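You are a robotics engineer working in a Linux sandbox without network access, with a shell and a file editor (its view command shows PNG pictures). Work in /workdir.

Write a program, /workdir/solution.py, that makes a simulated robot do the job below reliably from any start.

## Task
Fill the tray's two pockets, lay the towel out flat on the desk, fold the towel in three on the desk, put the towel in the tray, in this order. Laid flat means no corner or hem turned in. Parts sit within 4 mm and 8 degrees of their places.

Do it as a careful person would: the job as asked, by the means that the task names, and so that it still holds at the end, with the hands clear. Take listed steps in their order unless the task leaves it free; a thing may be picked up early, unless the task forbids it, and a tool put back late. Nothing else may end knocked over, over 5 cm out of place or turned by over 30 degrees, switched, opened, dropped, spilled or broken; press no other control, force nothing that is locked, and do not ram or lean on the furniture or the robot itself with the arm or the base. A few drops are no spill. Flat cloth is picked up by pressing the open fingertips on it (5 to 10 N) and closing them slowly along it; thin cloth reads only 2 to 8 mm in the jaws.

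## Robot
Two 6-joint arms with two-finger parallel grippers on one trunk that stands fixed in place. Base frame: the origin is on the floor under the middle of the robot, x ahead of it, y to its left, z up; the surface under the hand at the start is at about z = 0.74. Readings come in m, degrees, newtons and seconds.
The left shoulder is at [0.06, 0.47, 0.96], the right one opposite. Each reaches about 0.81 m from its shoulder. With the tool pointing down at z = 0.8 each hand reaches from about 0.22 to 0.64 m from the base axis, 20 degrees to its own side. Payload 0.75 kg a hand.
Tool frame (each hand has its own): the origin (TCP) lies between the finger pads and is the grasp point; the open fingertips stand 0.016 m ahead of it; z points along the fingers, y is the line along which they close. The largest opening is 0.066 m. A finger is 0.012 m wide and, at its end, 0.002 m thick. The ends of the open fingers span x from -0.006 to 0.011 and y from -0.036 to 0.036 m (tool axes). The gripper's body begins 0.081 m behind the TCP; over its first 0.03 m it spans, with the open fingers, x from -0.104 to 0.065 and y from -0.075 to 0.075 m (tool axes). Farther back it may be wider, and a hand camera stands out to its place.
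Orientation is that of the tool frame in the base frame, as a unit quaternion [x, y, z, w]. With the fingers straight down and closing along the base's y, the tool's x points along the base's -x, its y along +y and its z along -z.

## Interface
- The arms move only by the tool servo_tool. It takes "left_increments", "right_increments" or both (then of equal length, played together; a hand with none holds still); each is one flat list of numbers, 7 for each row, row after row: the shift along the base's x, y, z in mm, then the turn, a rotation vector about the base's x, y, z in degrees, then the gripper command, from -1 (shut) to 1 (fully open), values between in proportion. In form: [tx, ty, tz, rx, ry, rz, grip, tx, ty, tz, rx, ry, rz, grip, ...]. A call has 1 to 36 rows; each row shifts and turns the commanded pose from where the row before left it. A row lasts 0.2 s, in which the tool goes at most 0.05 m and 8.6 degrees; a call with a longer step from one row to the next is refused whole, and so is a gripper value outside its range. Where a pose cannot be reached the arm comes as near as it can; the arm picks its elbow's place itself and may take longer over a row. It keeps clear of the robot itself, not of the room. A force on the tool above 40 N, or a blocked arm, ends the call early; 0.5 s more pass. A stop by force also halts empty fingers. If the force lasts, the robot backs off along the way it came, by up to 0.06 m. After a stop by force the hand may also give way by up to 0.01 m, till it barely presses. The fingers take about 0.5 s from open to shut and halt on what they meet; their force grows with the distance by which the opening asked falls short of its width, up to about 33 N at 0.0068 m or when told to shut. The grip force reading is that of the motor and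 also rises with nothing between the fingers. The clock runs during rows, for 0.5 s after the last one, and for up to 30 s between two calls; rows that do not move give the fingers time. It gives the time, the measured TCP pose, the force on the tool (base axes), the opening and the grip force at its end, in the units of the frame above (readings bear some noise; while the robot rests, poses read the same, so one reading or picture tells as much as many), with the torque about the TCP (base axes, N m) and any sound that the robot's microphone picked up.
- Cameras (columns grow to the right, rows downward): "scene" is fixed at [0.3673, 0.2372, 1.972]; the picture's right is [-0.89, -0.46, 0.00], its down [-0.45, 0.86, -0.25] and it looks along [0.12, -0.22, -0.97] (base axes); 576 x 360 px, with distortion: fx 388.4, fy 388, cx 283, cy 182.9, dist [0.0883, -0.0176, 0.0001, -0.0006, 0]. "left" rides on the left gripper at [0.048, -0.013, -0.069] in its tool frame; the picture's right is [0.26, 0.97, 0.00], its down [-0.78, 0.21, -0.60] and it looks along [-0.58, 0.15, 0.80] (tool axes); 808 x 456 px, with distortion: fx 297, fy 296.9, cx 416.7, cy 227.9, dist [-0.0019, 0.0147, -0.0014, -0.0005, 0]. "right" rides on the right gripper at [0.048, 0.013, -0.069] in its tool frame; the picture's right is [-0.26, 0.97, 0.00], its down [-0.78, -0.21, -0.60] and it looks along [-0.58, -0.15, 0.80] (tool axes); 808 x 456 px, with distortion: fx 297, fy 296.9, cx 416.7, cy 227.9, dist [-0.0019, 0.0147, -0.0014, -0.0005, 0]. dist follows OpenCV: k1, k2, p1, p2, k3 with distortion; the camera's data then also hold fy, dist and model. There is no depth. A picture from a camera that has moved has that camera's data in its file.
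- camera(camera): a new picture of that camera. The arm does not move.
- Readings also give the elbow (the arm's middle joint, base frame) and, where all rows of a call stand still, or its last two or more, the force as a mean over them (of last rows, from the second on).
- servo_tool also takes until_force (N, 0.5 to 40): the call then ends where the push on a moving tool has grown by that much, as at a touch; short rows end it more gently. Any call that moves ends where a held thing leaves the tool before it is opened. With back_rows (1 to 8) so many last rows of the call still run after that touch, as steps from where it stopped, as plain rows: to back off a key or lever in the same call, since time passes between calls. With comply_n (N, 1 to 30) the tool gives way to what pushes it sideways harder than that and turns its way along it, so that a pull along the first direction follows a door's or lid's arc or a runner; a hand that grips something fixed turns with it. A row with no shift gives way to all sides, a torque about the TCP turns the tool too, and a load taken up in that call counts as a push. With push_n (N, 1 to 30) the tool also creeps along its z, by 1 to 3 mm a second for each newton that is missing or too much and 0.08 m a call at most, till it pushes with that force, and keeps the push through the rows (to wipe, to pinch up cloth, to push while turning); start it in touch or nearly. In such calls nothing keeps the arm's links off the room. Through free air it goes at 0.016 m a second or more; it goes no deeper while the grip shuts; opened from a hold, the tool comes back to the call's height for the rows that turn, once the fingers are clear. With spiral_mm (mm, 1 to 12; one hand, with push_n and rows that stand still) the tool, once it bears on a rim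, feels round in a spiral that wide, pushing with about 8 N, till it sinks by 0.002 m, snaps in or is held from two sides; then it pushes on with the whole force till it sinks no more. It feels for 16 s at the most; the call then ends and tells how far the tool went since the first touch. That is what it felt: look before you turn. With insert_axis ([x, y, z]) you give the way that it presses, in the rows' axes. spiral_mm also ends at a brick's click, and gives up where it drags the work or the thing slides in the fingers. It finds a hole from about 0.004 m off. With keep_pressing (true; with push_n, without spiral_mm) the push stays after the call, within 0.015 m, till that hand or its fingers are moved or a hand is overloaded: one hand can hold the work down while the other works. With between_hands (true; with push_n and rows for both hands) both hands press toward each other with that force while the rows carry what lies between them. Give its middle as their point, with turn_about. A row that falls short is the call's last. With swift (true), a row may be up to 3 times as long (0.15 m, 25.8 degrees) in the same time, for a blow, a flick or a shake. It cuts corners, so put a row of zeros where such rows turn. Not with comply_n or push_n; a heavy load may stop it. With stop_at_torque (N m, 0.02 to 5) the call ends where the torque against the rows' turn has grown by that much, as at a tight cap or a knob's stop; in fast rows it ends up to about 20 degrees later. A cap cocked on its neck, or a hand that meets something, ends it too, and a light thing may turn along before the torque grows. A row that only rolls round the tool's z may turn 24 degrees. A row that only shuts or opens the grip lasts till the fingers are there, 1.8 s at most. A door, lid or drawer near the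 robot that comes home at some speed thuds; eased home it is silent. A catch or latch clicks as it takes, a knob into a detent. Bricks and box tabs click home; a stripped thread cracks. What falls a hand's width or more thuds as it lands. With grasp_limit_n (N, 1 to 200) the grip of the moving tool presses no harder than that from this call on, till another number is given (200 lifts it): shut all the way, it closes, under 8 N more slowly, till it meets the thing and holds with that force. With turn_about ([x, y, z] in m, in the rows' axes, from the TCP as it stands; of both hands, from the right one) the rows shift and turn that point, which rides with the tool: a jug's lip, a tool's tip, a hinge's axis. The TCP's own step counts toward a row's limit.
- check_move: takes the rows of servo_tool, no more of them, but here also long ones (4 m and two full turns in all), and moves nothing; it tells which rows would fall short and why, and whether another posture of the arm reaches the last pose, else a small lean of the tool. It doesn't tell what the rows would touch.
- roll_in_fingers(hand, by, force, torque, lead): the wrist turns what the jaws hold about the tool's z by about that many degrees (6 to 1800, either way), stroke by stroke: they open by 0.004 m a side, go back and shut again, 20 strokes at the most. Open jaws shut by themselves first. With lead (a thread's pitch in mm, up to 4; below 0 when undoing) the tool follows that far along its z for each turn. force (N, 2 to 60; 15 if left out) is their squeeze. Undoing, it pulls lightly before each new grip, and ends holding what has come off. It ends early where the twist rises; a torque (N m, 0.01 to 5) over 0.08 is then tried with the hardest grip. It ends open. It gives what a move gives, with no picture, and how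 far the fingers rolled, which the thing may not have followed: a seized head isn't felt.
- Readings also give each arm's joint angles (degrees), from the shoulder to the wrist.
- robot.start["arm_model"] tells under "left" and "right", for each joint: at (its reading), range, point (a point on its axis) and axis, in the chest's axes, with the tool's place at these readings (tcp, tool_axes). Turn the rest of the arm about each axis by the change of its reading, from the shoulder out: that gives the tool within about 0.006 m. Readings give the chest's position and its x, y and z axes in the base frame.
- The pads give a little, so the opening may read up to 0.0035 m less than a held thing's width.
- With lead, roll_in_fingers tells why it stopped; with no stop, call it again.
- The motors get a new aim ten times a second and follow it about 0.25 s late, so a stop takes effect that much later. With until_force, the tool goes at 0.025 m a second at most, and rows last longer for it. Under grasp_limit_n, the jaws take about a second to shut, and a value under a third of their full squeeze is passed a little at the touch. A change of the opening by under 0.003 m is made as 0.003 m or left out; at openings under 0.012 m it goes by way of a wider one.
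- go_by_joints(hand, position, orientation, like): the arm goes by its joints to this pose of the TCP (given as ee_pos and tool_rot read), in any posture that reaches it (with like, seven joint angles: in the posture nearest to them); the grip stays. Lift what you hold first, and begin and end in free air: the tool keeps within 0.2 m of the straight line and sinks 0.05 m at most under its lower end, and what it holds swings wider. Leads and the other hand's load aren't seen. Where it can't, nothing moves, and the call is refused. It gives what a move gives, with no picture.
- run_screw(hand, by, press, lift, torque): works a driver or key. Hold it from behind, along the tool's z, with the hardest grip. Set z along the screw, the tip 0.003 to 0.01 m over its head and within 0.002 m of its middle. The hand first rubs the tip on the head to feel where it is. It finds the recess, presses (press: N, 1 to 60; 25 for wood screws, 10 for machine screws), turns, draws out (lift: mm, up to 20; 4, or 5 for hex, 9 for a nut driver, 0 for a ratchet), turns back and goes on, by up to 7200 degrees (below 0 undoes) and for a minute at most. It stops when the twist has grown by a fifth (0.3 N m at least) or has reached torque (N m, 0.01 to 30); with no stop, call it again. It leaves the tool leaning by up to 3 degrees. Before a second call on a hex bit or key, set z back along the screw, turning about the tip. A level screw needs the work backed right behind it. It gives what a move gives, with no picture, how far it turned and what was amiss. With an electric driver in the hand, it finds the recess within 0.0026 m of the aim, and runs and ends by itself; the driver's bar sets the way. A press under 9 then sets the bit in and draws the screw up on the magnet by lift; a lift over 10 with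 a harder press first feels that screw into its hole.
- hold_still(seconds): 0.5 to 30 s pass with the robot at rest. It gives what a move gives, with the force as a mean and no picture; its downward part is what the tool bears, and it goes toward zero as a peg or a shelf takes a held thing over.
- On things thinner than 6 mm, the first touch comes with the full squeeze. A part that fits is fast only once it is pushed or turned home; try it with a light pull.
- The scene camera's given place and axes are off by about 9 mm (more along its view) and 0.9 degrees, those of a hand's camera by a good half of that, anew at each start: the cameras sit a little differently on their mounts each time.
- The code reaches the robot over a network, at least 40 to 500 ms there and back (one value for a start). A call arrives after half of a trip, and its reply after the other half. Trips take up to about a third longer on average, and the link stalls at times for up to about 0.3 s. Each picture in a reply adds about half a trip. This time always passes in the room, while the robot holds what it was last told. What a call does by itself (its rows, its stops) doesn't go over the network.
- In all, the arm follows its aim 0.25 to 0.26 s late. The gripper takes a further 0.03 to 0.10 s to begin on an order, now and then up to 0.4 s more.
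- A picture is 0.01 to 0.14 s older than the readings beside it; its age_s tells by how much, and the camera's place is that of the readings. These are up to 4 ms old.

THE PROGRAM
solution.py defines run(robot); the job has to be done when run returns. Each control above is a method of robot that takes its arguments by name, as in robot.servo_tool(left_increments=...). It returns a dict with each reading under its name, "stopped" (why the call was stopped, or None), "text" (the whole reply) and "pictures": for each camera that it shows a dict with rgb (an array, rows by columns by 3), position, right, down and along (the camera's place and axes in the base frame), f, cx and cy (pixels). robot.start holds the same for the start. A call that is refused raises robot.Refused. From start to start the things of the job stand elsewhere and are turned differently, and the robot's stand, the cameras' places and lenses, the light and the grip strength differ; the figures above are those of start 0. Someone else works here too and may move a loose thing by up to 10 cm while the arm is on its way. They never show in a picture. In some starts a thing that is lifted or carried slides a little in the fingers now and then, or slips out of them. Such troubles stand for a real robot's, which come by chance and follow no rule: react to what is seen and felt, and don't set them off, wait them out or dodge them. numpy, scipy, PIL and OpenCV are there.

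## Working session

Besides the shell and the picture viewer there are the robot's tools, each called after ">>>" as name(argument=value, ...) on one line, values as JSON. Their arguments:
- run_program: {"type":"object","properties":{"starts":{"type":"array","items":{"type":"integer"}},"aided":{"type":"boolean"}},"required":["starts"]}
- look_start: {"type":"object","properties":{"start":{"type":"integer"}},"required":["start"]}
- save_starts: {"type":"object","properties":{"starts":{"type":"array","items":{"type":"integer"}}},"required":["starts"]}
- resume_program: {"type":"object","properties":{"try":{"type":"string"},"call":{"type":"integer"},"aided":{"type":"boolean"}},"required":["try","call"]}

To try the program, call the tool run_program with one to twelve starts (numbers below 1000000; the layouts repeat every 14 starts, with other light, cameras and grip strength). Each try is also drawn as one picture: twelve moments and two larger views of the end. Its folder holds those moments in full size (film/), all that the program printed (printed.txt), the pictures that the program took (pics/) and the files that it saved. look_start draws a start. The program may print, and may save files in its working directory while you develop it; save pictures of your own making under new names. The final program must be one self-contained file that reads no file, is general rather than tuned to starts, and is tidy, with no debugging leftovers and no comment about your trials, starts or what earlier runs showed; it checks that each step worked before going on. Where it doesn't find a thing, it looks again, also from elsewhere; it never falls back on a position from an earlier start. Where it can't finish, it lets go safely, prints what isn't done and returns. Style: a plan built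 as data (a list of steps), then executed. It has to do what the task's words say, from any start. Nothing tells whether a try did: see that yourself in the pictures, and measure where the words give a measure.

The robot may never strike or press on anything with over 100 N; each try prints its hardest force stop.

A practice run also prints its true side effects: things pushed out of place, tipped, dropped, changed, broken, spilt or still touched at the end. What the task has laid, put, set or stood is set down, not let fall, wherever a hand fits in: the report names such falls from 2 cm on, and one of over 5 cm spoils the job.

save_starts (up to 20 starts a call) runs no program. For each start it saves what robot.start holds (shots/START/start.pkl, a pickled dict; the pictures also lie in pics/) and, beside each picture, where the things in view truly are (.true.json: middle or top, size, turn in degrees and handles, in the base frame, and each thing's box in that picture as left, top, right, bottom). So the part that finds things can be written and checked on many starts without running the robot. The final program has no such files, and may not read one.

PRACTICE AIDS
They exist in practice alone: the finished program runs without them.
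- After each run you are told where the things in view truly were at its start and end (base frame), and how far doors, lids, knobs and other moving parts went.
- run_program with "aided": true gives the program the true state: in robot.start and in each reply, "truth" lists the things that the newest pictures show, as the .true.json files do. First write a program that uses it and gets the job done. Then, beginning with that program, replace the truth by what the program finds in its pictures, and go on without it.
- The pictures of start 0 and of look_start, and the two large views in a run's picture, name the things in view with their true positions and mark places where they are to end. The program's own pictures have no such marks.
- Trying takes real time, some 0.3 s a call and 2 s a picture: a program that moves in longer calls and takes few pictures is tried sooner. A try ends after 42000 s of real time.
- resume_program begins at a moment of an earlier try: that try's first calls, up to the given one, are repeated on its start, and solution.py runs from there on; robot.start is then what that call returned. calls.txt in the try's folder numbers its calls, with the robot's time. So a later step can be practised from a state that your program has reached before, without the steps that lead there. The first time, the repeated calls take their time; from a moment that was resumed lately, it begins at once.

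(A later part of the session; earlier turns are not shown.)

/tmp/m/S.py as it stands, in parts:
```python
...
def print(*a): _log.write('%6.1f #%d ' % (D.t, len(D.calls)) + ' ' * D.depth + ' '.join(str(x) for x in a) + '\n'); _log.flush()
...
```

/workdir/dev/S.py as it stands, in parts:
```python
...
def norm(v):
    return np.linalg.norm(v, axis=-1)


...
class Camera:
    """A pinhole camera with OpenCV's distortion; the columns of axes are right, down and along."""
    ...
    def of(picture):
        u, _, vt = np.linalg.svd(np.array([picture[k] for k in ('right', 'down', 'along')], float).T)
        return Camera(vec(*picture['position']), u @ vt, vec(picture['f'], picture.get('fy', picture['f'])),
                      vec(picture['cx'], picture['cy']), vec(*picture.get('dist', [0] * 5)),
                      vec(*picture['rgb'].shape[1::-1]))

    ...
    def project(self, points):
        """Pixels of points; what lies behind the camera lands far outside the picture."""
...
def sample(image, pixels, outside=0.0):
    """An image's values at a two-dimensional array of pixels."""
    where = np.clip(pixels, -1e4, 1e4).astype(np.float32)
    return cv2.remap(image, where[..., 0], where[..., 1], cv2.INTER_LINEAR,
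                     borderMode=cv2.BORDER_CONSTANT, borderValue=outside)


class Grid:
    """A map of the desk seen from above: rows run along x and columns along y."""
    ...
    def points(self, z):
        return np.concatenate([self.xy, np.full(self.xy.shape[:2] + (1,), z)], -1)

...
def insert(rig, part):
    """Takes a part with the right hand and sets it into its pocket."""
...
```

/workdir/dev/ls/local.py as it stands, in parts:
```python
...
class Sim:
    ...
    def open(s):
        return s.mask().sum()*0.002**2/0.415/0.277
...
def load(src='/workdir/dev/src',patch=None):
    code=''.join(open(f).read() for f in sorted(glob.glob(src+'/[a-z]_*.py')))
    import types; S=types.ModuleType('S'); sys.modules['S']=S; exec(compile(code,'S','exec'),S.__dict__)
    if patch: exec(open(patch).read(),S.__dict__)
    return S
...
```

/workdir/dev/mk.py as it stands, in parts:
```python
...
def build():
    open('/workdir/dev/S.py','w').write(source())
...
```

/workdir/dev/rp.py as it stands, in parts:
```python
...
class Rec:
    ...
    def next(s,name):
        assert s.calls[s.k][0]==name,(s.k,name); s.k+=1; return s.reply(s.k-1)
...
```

>>> run_program(starts=[126,127,128,129,130,131,132,133,134,137,138,139], aided=false)

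```text
start 126: the program ran to its end; ended at 657 s after 324 calls; force stops 0; side effects: none; picture: runs/022_start126/film.png
truly, at the start (base frame, m): bath salts jar middle [0.303, 0.163, 0.773], turned 178.0 degrees; wrapped soap middle [0.385, 0.344, 0.765], turned -104.0 degrees; towel middle [0.63, 0.278, 0.761], its own corners [[0.619, 0.344, 0.743], [0.543, 0.234, 0.743], [0.751, 0.171, 0.743], [0.646, 0.396, 0.76]], 29% lying open; desk top [0.549, -0.04, 0.74], turned -90.0 degrees; tray top [0.528, -0.385, 0.745], turned -90.0 degrees; gift tray middle [0.495, -0.385, 0.757], turned -90.0 degrees
truly, at the end (base frame, m): bath salts jar middle [0.334, -0.338, 0.778], turned 156.0 degrees; wrapped soap middle [0.334, -0.423, 0.77], turned -90.0 degrees; towel middle [0.538, -0.388, 0.756], its own corners [[0.396, -0.46, 0.752], [0.656, -0.456, 0.769], [0.659, -0.331, 0.754], [0.406, -0.331, 0.759]], 35% lying open; desk top [0.549, -0.04, 0.74], turned -90.0 degrees; tray top [0.528, -0.385, 0.745], turned -90.0 degrees; gift tray middle [0.495, -0.385, 0.757], turned -90.0 degrees
Could not take a corner of the towel: the towel hangs too short for that.
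Could not lay the towel flat: the towel offers no hold where one is needed.
Could not lay the towel flat: the towel does not lie flat.
Done.

start 127: the program ran to its end; ended at 794 s after 414 calls; force stops 0; side effects: none; picture: runs/022_start127/film.png
truly, at the start (base frame, m): bath salts jar middle [0.286, 0.282, 0.773], turned -143.0 degrees; wrapped soap middle [0.426, 0.446, 0.765], turned 98.0 degrees; towel middle [0.536, 0.324, 0.759], its own corners [[0.538, 0.388, 0.743], [0.437, 0.311, 0.743], [0.636, 0.196, 0.743], [0.548, 0.436, 0.765]], 30% lying open; desk top [0.499, 0.01, 0.74], turned -90.0 degrees; tray top [0.478, -0.335, 0.745], turned -90.0 degrees; gift tray middle [0.445, -0.335, 0.757], turned -90.0 degrees
truly, at the end (base frame, m): bath salts jar middle [0.285, -0.287, 0.778], turned -174.0 degrees; wrapped soap middle [0.283, -0.373, 0.77], turned 90.0 degrees; towel middle [0.481, -0.329, 0.755], its own corners [[0.604, -0.408, 0.77], [0.331, -0.385, 0.752], [0.36, -0.254, 0.754], [0.619, -0.282, 0.758]], 36% lying open; desk top [0.499, 0.01, 0.74], turned -90.0 degrees; tray top [0.478, -0.335, 0.745], turned -90.0 degrees; gift tray middle [0.445, -0.335, 0.757], turned -90.0 degrees
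Could not lay the towel into the tray: the towel does not lie neatly within the tray.
Could not see that the towel is folded in three: the folds are askew.
Could not take a corner of the towel: the towel hangs too short for that.
Could not take a corner of the towel: the towel hangs too short for that.
Could not take a corner of the towel: the towel hangs too short for that.
Could not take a corner of the towel: the towel hangs too short for that.
Done.

start 128: the program ran to its end; ended at 391 s after 193 calls; force stops 0; side effects: none; picture: runs/022_start128/film.png
truly, at the start (base frame, m): bath salts jar middle [0.344, 0.301, 0.773], turned 113.0 degrees; wrapped soap middle [0.343, 0.421, 0.765], turned -51.0 degrees; towel middle [0.55, 0.367, 0.759], its own corners [[0.528, 0.442, 0.743], [0.452, 0.323, 0.743], [0.695, 0.299, 0.743], [0.498, 0.439, 0.76]], 31% lying open; desk top [0.499, 0.01, 0.74], turned -90.0 degrees; tray top [0.478, -0.335, 0.745], turned -90.0 degrees; gift tray middle [0.445, -0.335, 0.757], turned -90.0 degrees
truly, at the end (base frame, m): bath salts jar middle [0.285, -0.288, 0.778], turned 72.0 degrees; wrapped soap middle [0.284, -0.374, 0.77], turned -90.0 degrees; towel middle [0.484, -0.328, 0.756], its own corners [[0.609, -0.273, 0.757], [0.351, -0.28, 0.758], [0.352, -0.417, 0.748], [0.618, -0.397, 0.758]], 37% lying open; desk top [0.499, 0.01, 0.74], turned -90.0 degrees; tray top [0.478, -0.335, 0.745], turned -90.0 degrees; gift tray middle [0.445, -0.335, 0.757], turned -90.0 degrees
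Done.

start 129: the program ran to its end; ended at 371 s after 207 calls; force stops 0; side effects: none; picture: runs/022_start129/film.png
truly, at the start (base frame, m): bath salts jar middle [0.403, 0.402, 0.773], turned -59.0 degrees; wrapped soap middle [0.3, 0.389, 0.765], turned -1.0 degrees; towel middle [0.549, 0.274, 0.759], its own corners [[0.556, 0.348, 0.743], [0.448, 0.266, 0.743], [0.645, 0.129, 0.743], [0.597, 0.386, 0.757]], 33% lying open; desk top [0.499, 0.01, 0.74], turned -90.0 degrees; tray top [0.478, -0.335, 0.745], turned -90.0 degrees; gift tray middle [0.445, -0.335, 0.757], turned -90.0 degrees
truly, at the end (base frame, m): bath salts jar middle [0.285, -0.286, 0.778], turned -119.0 degrees; wrapped soap middle [0.283, -0.373, 0.77], turned -90.0 degrees; towel middle [0.498, -0.319, 0.754], its own corners [[0.626, -0.396, 0.764], [0.357, -0.389, 0.764], [0.358, -0.265, 0.755], [0.636, -0.266, 0.754]], 36% lying open; desk top [0.499, 0.01, 0.74], turned -90.0 degrees; tray top [0.478, -0.335, 0.745], turned -90.0 degrees; gift tray middle [0.445, -0.335, 0.757], turned -90.0 degrees
Done.

start 130: the program ran to its end; ended at 494 s after 242 calls; force stops 0; side effects: none; picture: runs/022_start130/film.png
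truly, at the start (base frame, m): bath salts jar middle [0.334, 0.278, 0.773], turned 91.0 degrees; wrapped soap middle [0.284, 0.439, 0.765], turned 98.0 degrees; towel middle [0.552, 0.306, 0.76], its own corners [[0.52, 0.36, 0.743], [0.475, 0.242, 0.743], [0.687, 0.297, 0.743], [0.484, 0.371, 0.745]], 27% lying open; desk top [0.499, 0.01, 0.74], turned -90.0 degrees; tray top [0.478, -0.335, 0.745], turned -90.0 degrees; gift tray middle [0.445, -0.335, 0.757], turned -90.0 degrees
truly, at the end (base frame, m): bath salts jar middle [0.284, -0.287, 0.778], turned 38.0 degrees; wrapped soap middle [0.285, -0.373, 0.77], turned 89.0 degrees; towel middle [0.483, -0.324, 0.754], its own corners [[0.352, -0.261, 0.754], [0.626, -0.273, 0.756], [0.616, -0.406, 0.762], [0.341, -0.398, 0.752]], 37% lying open; desk top [0.499, 0.01, 0.74], turned -90.0 degrees; tray top [0.478, -0.335, 0.745], turned -90.0 degrees; gift tray middle [0.445, -0.335, 0.757], turned -90.0 degrees
Could not lay the towel flat: the towel offers no hold where one is needed.
Done.

start 131: the program ran to its end; ended at 432 s after 212 calls; force stops 1, the hardest at 49 N; side effects: none; picture: runs/022_start131/film.png
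truly, at the start (base frame, m): bath salts jar middle [0.365, 0.287, 0.773], turned -162.0 degrees; wrapped soap middle [0.285, 0.41, 0.765], turned 167.0 degrees; towel middle [0.555, 0.273, 0.758], its own corners [[0.51, 0.347, 0.743], [0.471, 0.211, 0.743], [0.709, 0.23, 0.743], [0.507, 0.385, 0.756]], 32% lying open; desk top [0.499, 0.01, 0.74], turned -90.0 degrees; tray top [0.478, -0.335, 0.745], turned -90.0 degrees; gift tray middle [0.445, -0.335, 0.757], turned -90.0 degrees
truly, at the end (base frame, m): bath salts jar middle [0.283, -0.287, 0.778], turned 132.0 degrees; wrapped soap middle [0.283, -0.373, 0.77], turned 90.0 degrees; towel middle [0.477, -0.327, 0.755], its own corners [[0.597, -0.267, 0.756], [0.343, -0.278, 0.761], [0.348, -0.417, 0.748], [0.616, -0.394, 0.757]], 37% lying open; desk top [0.499, 0.01, 0.74], turned -90.0 degrees; tray top [0.477, -0.335, 0.745], turned -90.0 degrees; gift tray middle [0.444, -0.335, 0.757], turned -90.0 degrees
Done.

start 132: the program ran to its end; ended at 559 s after 301 calls; force stops 0; side effects: none; picture: runs/022_start132/film.png
truly, at the start (base frame, m): bath salts jar middle [0.374, 0.338, 0.773], turned -149.0 degrees; wrapped soap middle [0.351, 0.402, 0.765], turned 5.0 degrees; towel middle [0.549, 0.338, 0.759], its own corners [[0.559, 0.406, 0.743], [0.448, 0.333, 0.743], [0.635, 0.191, 0.743], [0.592, 0.44, 0.753]], 32% lying open; desk top [0.499, 0.01, 0.74], turned -90.0 degrees; tray top [0.478, -0.335, 0.745], turned -90.0 degrees; gift tray middle [0.445, -0.335, 0.757], turned -90.0 degrees
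truly, at the end (base frame, m): bath salts jar middle [0.283, -0.287, 0.778], turned 179.0 degrees; wrapped soap middle [0.283, -0.374, 0.77], turned -89.0 degrees; towel middle [0.482, -0.328, 0.754], its own corners [[0.338, -0.406, 0.755], [0.608, -0.404, 0.77], [0.616, -0.278, 0.754], [0.349, -0.277, 0.757]], 37% lying open; desk top [0.499, 0.01, 0.74], turned -90.0 degrees; tray top [0.478, -0.335, 0.745], turned -90.0 degrees; gift tray middle [0.445, -0.335, 0.757], turned -90.0 degrees
Could not lay the towel flat: the towel does not lie flat.
Could not lay the towel flat: the towel does not lie flat.
Done.

start 133: the program ran to its end; ended at 356 s after 185 calls; force stops 0; side effects: none; picture: runs/022_start133/film.png
truly, at the start (base frame, m): bath salts jar middle [0.226, 0.287, 0.773], turned -133.0 degrees; wrapped soap middle [0.308, 0.324, 0.765], turned -34.0 degrees; towel middle [0.487, 0.305, 0.76], its own corners [[0.51, 0.372, 0.743], [0.387, 0.316, 0.743], [0.574, 0.177, 0.743], [0.484, 0.396, 0.76]], 29% lying open; desk top [0.449, 0.01, 0.74], turned -90.0 degrees; tray top [0.428, -0.335, 0.745], turned -90.0 degrees; gift tray middle [0.395, -0.335, 0.757], turned -90.0 degrees
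truly, at the end (base frame, m): bath salts jar middle [0.233, -0.289, 0.778], turned -173.0 degrees; wrapped soap middle [0.234, -0.374, 0.77], turned -90.0 degrees; towel middle [0.434, -0.328, 0.754], its own corners [[0.558, -0.269, 0.757], [0.309, -0.265, 0.755], [0.294, -0.41, 0.749], [0.564, -0.399, 0.761]], 36% lying open; desk top [0.449, 0.01, 0.74], turned -90.0 degrees; tray top [0.427, -0.336, 0.745], turned -90.0 degrees; gift tray middle [0.394, -0.336, 0.757], turned -90.0 degrees
Done.

start 134: the program ran to its end; ended at 958 s after 482 calls; force stops 0; side effects: none; picture: runs/022_start134/film.png
truly, at the start (base frame, m): bath salts jar middle [0.268, 0.32, 0.773], turned 138.0 degrees; wrapped soap middle [0.344, 0.433, 0.765], turned 58.0 degrees; towel middle [0.458, 0.356, 0.758], its own corners [[0.379, 0.374, 0.743], [0.361, 0.32, 0.744], [0.596, 0.259, 0.743], [0.465, 0.484, 0.743]], 33% lying open; desk top [0.449, 0.01, 0.74], turned -90.0 degrees; tray top [0.428, -0.335, 0.745], turned -90.0 degrees; gift tray middle [0.395, -0.335, 0.757], turned -90.0 degrees
truly, at the end (base frame, m): bath salts jar middle [0.234, -0.286, 0.778], turned 104.0 degrees; wrapped soap middle [0.234, -0.373, 0.77], turned -90.0 degrees; towel middle [0.445, -0.318, 0.754], its own corners [[0.305, -0.27, 0.754], [0.579, -0.262, 0.759], [0.571, -0.407, 0.752], [0.301, -0.389, 0.756]], 38% lying open; desk top [0.449, 0.01, 0.74], turned -90.0 degrees; tray top [0.428, -0.335, 0.745], turned -90.0 degrees; gift tray middle [0.395, -0.335, 0.757], turned -90.0 degrees
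Could not lay the towel into the tray: the towel does not lie neatly within the tray.
Could not see that the towel is folded in three: the folds are askew.
Could not take a corner of the towel: the towel hangs too short for that.
Could not take a corner of the towel: the towel hangs too short for that.
Could not take a corner of the towel: the towel hangs too short for that.
Could not take a corner of the towel: the towel hangs too short for that.
Could not take a corner of the towel: the towel hangs too short for that.
Could not take a corner of the towel: the towel hangs too short for that.
Done.

start 137: the program ran to its end; ended at 680 s after 307 calls; force stops 0; side effects: none; picture: runs/022_start137/film.png
truly, at the start (base frame, m): bath salts jar middle [0.365, 0.293, 0.773], turned -128.0 degrees; wrapped soap middle [0.312, 0.433, 0.765], turned -126.0 degrees; towel middle [0.551, 0.338, 0.759], its own corners [[0.57, 0.421, 0.743], [0.452, 0.333, 0.743], [0.64, 0.188, 0.743], [0.602, 0.444, 0.758]], 34% lying open; desk top [0.499, 0.01, 0.74], turned -90.0 degrees; tray top [0.478, -0.335, 0.745], turned -90.0 degrees; gift tray middle [0.445, -0.335, 0.757], turned -90.0 degrees
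truly, at the end (base frame, m): bath salts jar middle [0.284, -0.286, 0.778], turned -170.0 degrees; wrapped soap middle [0.284, -0.373, 0.77], turned 90.0 degrees; towel middle [0.477, -0.32, 0.755], its own corners [[0.605, -0.267, 0.755], [0.347, -0.263, 0.757], [0.327, -0.394, 0.748], [0.603, -0.402, 0.75]], 39% lying open; desk top [0.499, 0.01, 0.74], turned -90.0 degrees; tray top [0.478, -0.335, 0.745], turned -90.0 degrees; gift tray middle [0.445, -0.335, 0.757], turned -90.0 degrees
Could not take a neighbouring corner: the towel offers no hold where one is needed.
Could not lay the towel flat: the towel does not lie flat.
Could not take a corner of the towel: the towel hangs too short for that.
Done.

start 138: the program ran to its end; ended at 471 s after 258 calls; force stops 0; side effects: none; picture: runs/022_start138/film.png
truly, at the start (base frame, m): bath salts jar middle [0.39, 0.45, 0.773], turned 153.0 degrees; wrapped soap middle [0.309, 0.41, 0.765], turned 48.0 degrees; towel middle [0.478, 0.272, 0.758], its own corners [[0.472, 0.342, 0.743], [0.384, 0.241, 0.743], [0.595, 0.148, 0.743], [0.504, 0.384, 0.76]], 32% lying open; desk top [0.499, 0.01, 0.74], turned -90.0 degrees; tray top [0.478, -0.335, 0.745], turned -90.0 degrees; gift tray middle [0.445, -0.335, 0.757], turned -90.0 degrees
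truly, at the end (base frame, m): bath salts jar middle [0.284, -0.286, 0.778], turned 88.0 degrees; wrapped soap middle [0.284, -0.373, 0.77], turned -90.0 degrees; towel middle [0.488, -0.33, 0.756], its own corners [[0.611, -0.272, 0.761], [0.351, -0.291, 0.757], [0.359, -0.412, 0.783], [0.604, -0.41, 0.753]], 35% lying open; desk top [0.499, 0.01, 0.74], turned -90.0 degrees; tray top [0.478, -0.335, 0.745], turned -90.0 degrees; gift tray middle [0.445, -0.335, 0.757], turned -90.0 degrees
Could not lay the towel flat: the towel offers no hold where one is needed.
Done.

start 139: the program ran to its end; ended at 504 s after 257 calls; force stops 0; side effects: none; picture: runs/022_start139/film.png
truly, at the start (base frame, m): bath salts jar middle [0.398, 0.288, 0.773], turned 6.0 degrees; wrapped soap middle [0.343, 0.398, 0.765], turned 31.0 degrees; towel middle [0.648, 0.273, 0.759], its own corners [[0.644, 0.341, 0.743], [0.547, 0.255, 0.743], [0.753, 0.139, 0.743], [0.678, 0.385, 0.743]], 33% lying open; desk top [0.549, -0.04, 0.74], turned -90.0 degrees; tray top [0.528, -0.385, 0.745], turned -90.0 degrees; gift tray middle [0.495, -0.385, 0.757], turned -90.0 degrees
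truly, at the end (base frame, m): bath salts jar middle [0.335, -0.337, 0.778], turned -43.0 degrees; wrapped soap middle [0.334, -0.424, 0.77], turned -90.0 degrees; towel middle [0.522, -0.378, 0.755], its own corners [[0.395, -0.476, 0.753], [0.668, -0.435, 0.767], [0.657, -0.325, 0.754], [0.393, -0.324, 0.757]], 38% lying open; desk top [0.549, -0.04, 0.74], turned -90.0 degrees; tray top [0.528, -0.385, 0.745], turned -90.0 degrees; gift tray middle [0.495, -0.385, 0.757], turned -90.0 degrees
Could not take a corner of the towel: the towel hangs too short for that.
Could not take a neighbouring corner: the towel offers no hold where one is needed.
Done.
```

```bash
cd /workdir; cmp solution.py dev/final_022.py && echo same; ls runs/022_start128 runs/022_start128/film; ls runs/022_start128/pics | tail -8; sed -n '1,6p;150,156p' runs/022_start128/calls.txt | cut -c1-200; python3 - <<'E'
import glob,os,cv2,numpy as np
ims=[]
for s in (126,127,128,129,130,131,132,133,134,137,138,139):
    fs=sorted(glob.glob('runs/022_start%d/pics/*_right.png'%s),key=lambda f:int(os.path.basename(f).split('_')[0]))
    im=cv2.imread(fs[-2])[0:300,170:720]; im=cv2.resize(im,None,fx=0.85,fy=0.85); cv2.putText(im,'%d %s'%(s,os.path.basename(fs[-2])),(3,14),0,0.5,(0,255,255),1); ims.append(im)
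cv2.imwrite('dev/v.png',np.vstack([np.hstack(ims[i:i+3]) for i in range(0,12,3)]))
E
```

```text
same
runs/022_start128:
calls.txt
film
film.png
pics
printed.txt
solution.py

runs/022_start128/film:
00_0s.png
01_26s.png
02_45s.png
03_74s.png
04_100s.png
05_127s.png
06_159s.png
07_198s.png
08_235s.png
09_286s.png
10_338s.png
11_391s.png
208_right.json
208_right.png
216_left.json
216_left.png
222_right.json
222_right.png
224_right.json
224_right.png
1 3.1 s servo_tool
2 3.4 s camera
3 7.6 s servo_tool
4 7.9 s camera
5 8.4 s camera
6 11.8 s servo_tool
150 301.1 s camera
151 301.6 s camera
152 304.4 s servo_tool
153 308.1 s servo_tool
154 310.6 s servo_tool
155 310.9 s camera
156 314.0 s servo_tool
```

View /workdir/dev/v.png

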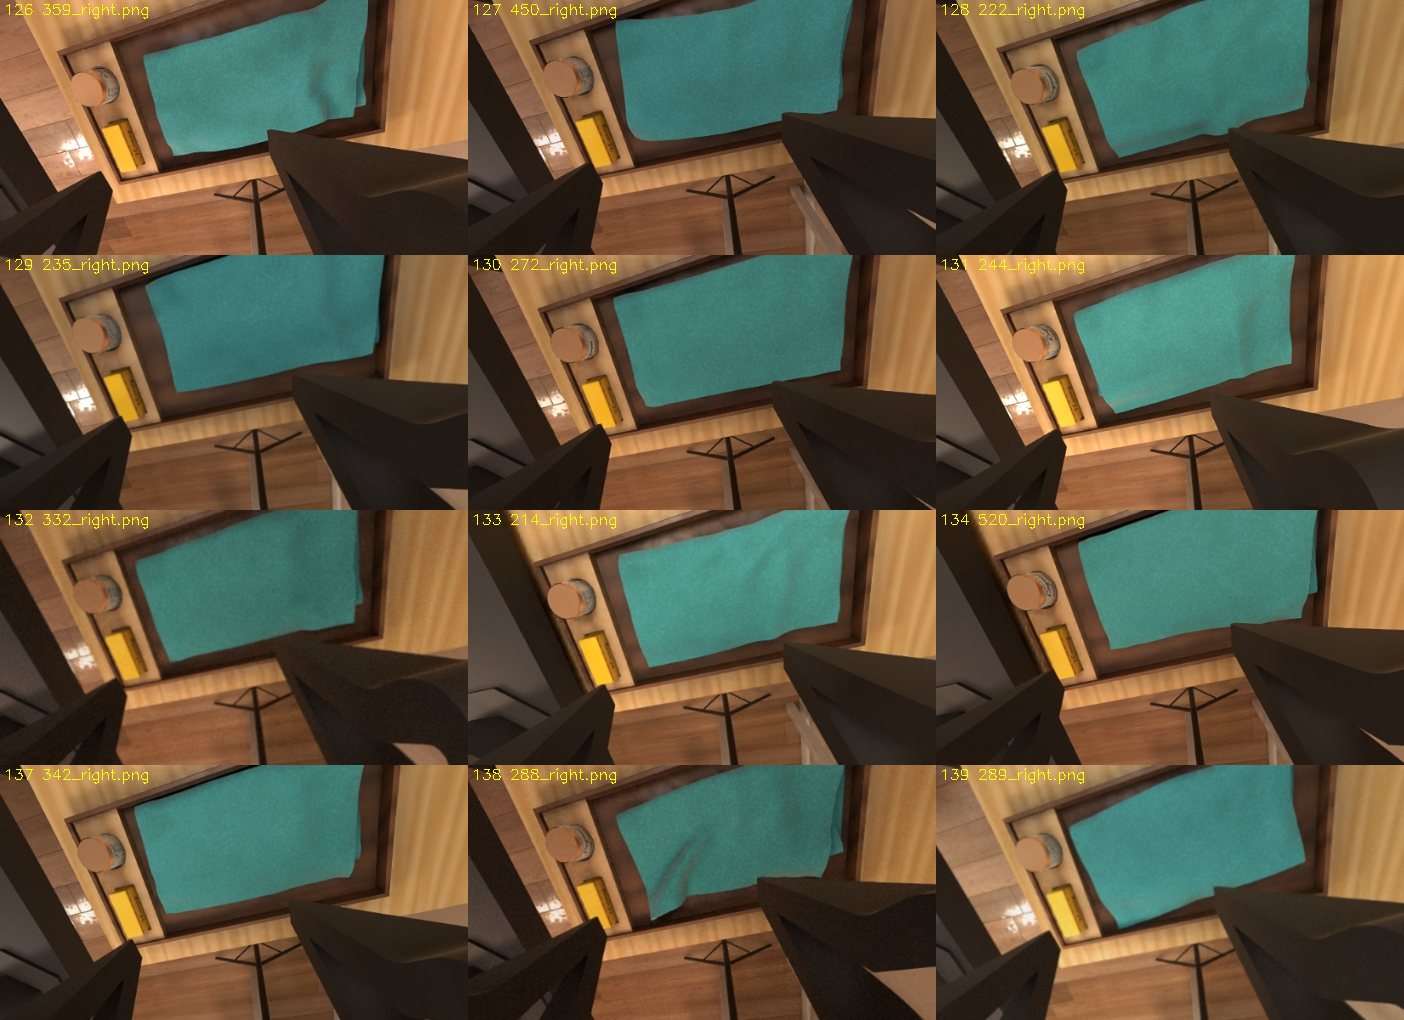

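```bash
cd /workdir && cat > dev/stages.py <<'E'
# stages.py run starts... : flat / half folded / folded (last pass), from the overview triples
import sys,glob,os,cv2,json,numpy as np
sys.path.insert(0,'/workdir/dev'); import mk; mk.build(); from S import *
run=sys.argv[1]; tiles=[]
G=Grid((0.2,-0.2),(0.76,0.2),0.002)
def top(f):
    p=json.load(open(f[:-4]+'.json')); p['rgb']=cv2.imread(f); return sample(p['rgb'],Camera.of(p).project(G.points(0.745)))[::-1,::-1].copy()
def teal(im):
    b,g,r=np.moveaxis(im.astype(float),-1,0); return ((g+b-1.7*r)/(r+g+b+40)>0.1)&(g>50)
for s in sys.argv[2:]:
    fs=sorted(glob.glob('/workdir/runs/%s_start%s/pics/*.png'%(run,s)),key=lambda f:int(os.path.basename(f).split('_')[0])); n=[f.split('_')[-1][:-4] for f in fs]
    T=[i for i in range(3,len(fs)-2) if n[i:i+3]==['left','right','scene'] and json.load(open(fs[i][:-4]+'.json'))['position'][2]>1.05]
    lone=max(i for i in range(T[-2]) if n[i]=='scene')
    pick=[max(i for i in T if i+2<lone),T[-2],T[-1]]
    for k,i in enumerate(pick):
        a,b=top(fs[i]),top(fs[i+1]); im=a if teal(a).sum()>teal(b).sum() else b
        cv2.putText(im,'%s %s'%(s,('flat','1st fold','folded')[k]),(3,14),0,0.45,(0,0,200),1); tiles.append(im)
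while len(tiles)%9: tiles.append(tiles[0]*0)
cv2.imwrite('/workdir/dev/v.png',np.vstack([np.hstack(tiles[i:i+9]) for i in range(0,len(tiles),9)]))
E
python3 dev/stages.py 022 126 127 128 129 130 131 132 133 134 137 138 139
```

```text
(no output)
```

View /workdir/dev/v.png

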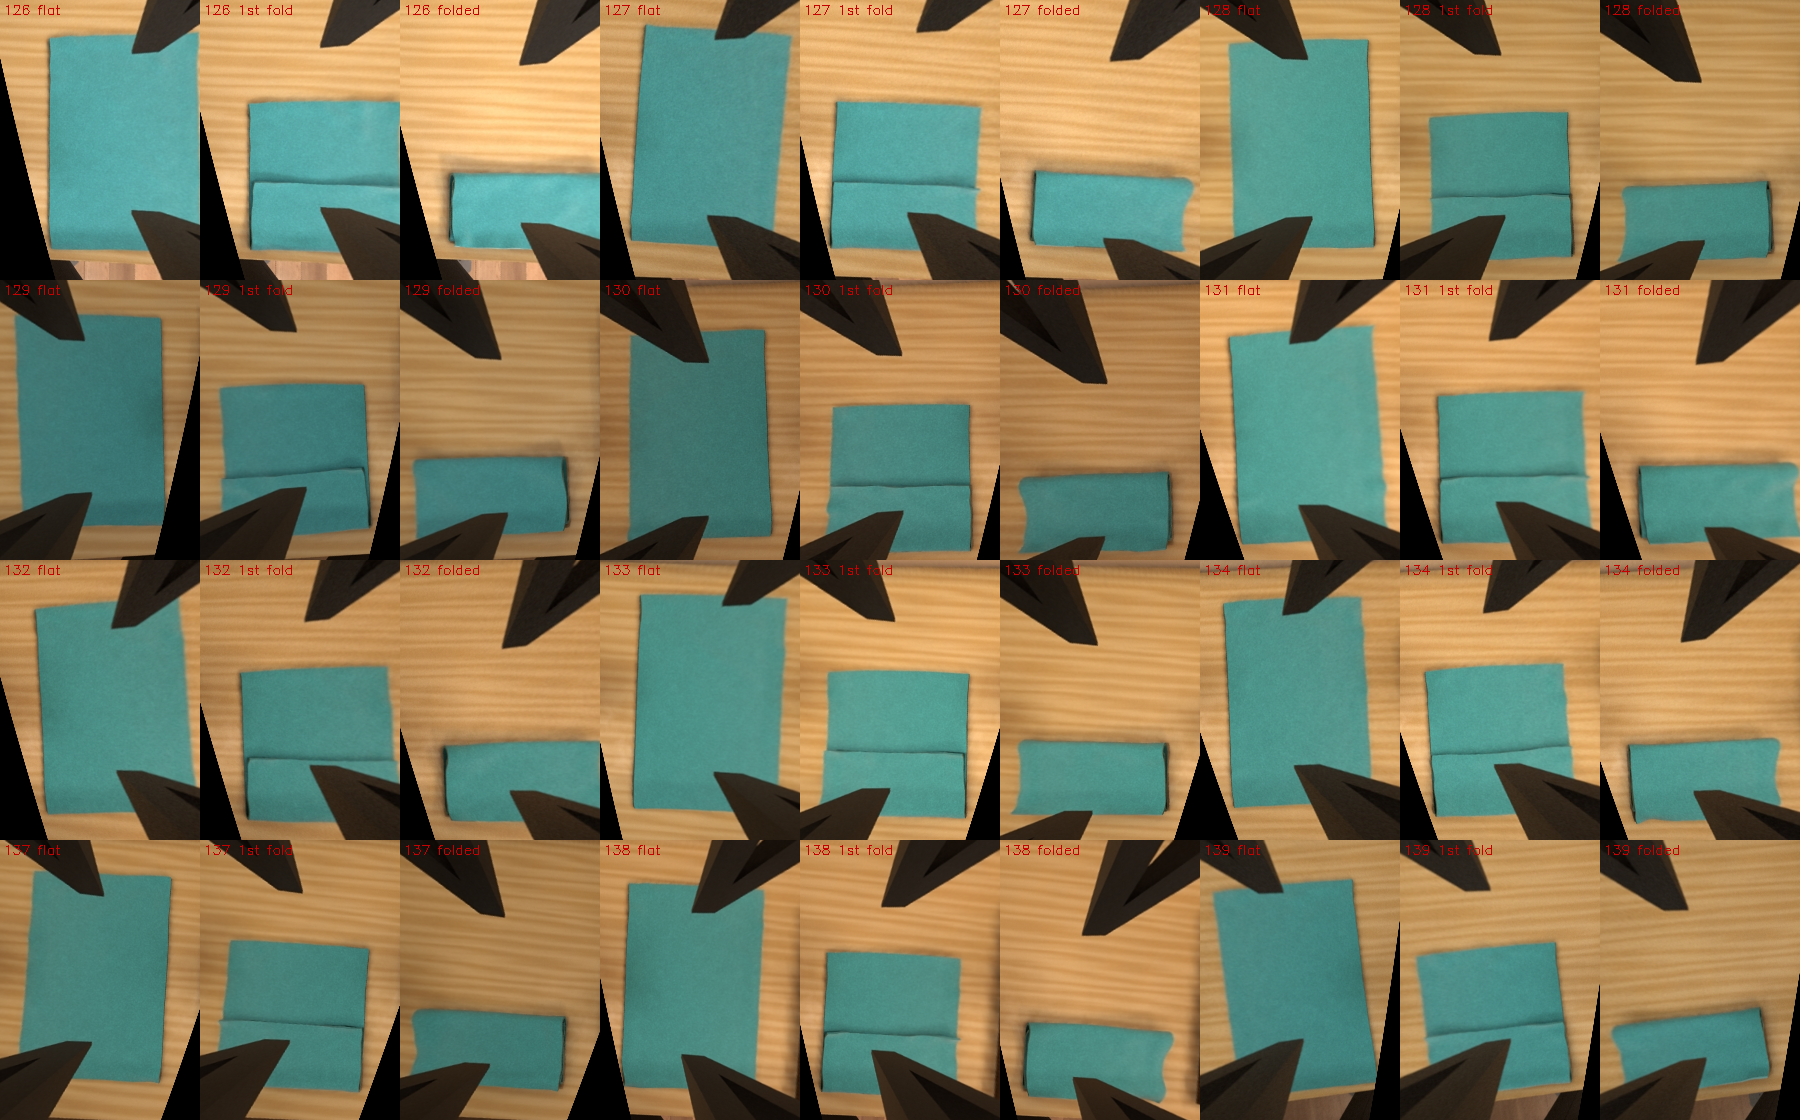

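```bash
cd /workdir && python3 - <<'E'
import numpy as np
R={126:((.334,-.338),(.334,-.423),(.495,-.385)),127:((.285,-.287),(.283,-.373),(.445,-.335)),128:((.285,-.288),(.284,-.374),(.445,-.335)),129:((.285,-.286),(.283,-.373),(.445,-.335)),130:((.284,-.287),(.285,-.373),(.445,-.335)),131:((.283,-.287),(.283,-.373),(.444,-.335)),132:((.283,-.287),(.283,-.374),(.445,-.335)),133:((.233,-.289),(.234,-.374),(.394,-.336)),134:((.234,-.286),(.234,-.373),(.395,-.335)),137:((.284,-.286),(.284,-.373),(.445,-.335)),138:((.284,-.286),(.284,-.373),(.445,-.335)),139:((.335,-.337),(.334,-.424),(.495,-.385))}
print('max jar/soap miss mm',[round(1000*max(np.linalg.norm(np.subtract(r[k],r[2])-p) for r in R.values()),1) for k,p in ((0,(-.161,.048)),(1,(-.161,-.038)))])
import glob,os,cv2,json
ims=[]
def files(s): return sorted(glob.glob('runs/022_start%d/pics/*.png'%s),key=lambda f:int(os.path.basename(f).split('_')[0]))
for s in (127,134):
    fs=files(s); n=[f.split('_')[-1][:-4] for f in fs]
    i=next(i for i in range(60,len(fs)) if n[i:i+5]==['left','right','right','right','right'])
    for k in (i-4,i,i+1,i+2):
        im=cv2.resize(cv2.imread(fs[k]),None,fx=0.56,fy=0.56); cv2.putText(im,'%d %s'%(s,os.path.basename(fs[k])),(3,14),0,0.5,(0,255,255),1); ims.append(im)
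cv2.imwrite('dev/v.png',np.vstack([np.hstack(ims[i:i+4]) for i in range(0,8,4)]))
E
grep -v -E "servo_tool$|camera$" runs/022_start131/calls.txt | head; sed -n '88,212p' runs/022_start131/calls.txt | awk '{printf "%s:%s%s ", $1,$2,substr($4,1,1)}' | fold -w 220
```

```text
max jar/soap miss mm [np.float64(1.4), np.float64(1.4)]
88:163.8s 89:165.4s 90:165.8c 91:167.5s 92:168.8s 93:170.2s 94:171.5s 95:173.2s 96:174.9s 97:176.8s 98:178.9s 99:179.3c 100:183.9s 101:184.3c 102:184.9c 103:185.5c 104:189.0s 105:193.2s 106:193.6c 107:196.7s 108:198.0s 1
09:204.0s 110:206.9s 111:211.8s 112:212.2c 113:216.4s 114:220.1s 115:220.5c 116:221.2c 117:224.2s 118:224.7c 119:228.4s 120:229.7s 121:231.0s 122:239.9s 123:245.0s 124:248.4s 125:248.8c 126:250.7s 127:252.6s 128:255.6s 1
29:256.0c 130:256.6c 131:260.2s 132:260.6c 133:263.5s 134:264.9s 135:268.4s 136:274.3s 137:278.4s 138:280.6s 139:283.9s 140:284.3c 141:284.9c 142:285.6c 143:288.5s 144:288.9c 145:289.5c 146:292.6s 147:293.9s 148:297.2s 1
49:302.6s 150:307.5s 151:310.0s 152:312.7s 153:313.1c 154:313.7c 155:314.4c 156:317.5s 157:317.9c 158:318.5c 159:321.5s 160:322.8s 161:324.4s 162:326.2s 163:328.8s 164:331.5s 165:331.9c 166:332.6c 167:333.2c 168:336.4s 1
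69:336.8c 170:337.4c 171:340.4s 172:343.7s 173:346.3s 174:346.7c 175:349.9s 176:352.2s 177:354.8s 178:355.2c 179:355.8c 180:356.4c 181:359.3s 182:359.7c 183:360.4c 184:363.3s 185:364.6s 186:367.9s 187:371.5s 188:373.8s 1
89:376.3s 190:376.7c 191:377.3c 192:377.9c 193:380.2s 194:386.4s 195:386.8c 196:391.3s 197:391.7c 198:394.6s 199:396.0s 200:397.3s 201:398.6s 202:401.9s 203:404.9s 204:405.4c 205:411.3s 206:415.8s 207:418.1s 208:424.7s 2
09:425.1c 210:427.4s 211:427.8c 212:432.2s 
```

View /workdir/dev/v.png

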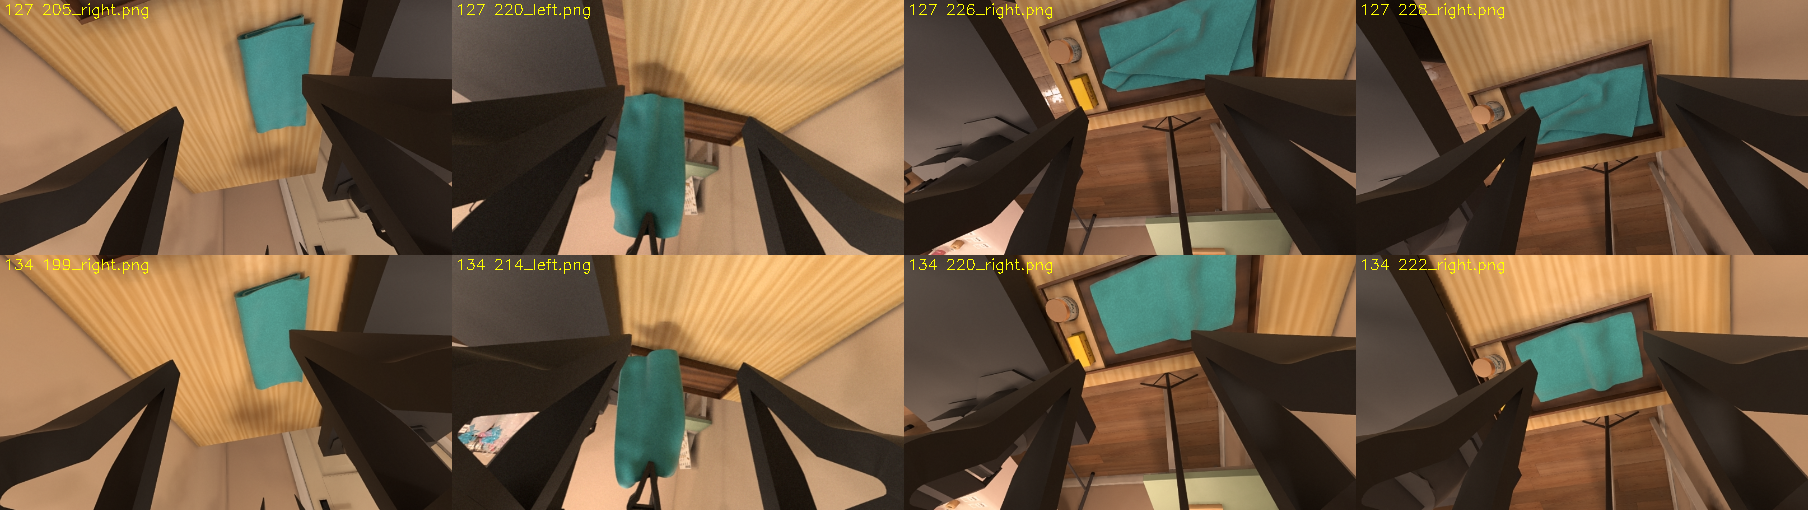

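```bash
cd /workdir; cmp solution.py dev/final_022.py
```

```text
(no output)
```

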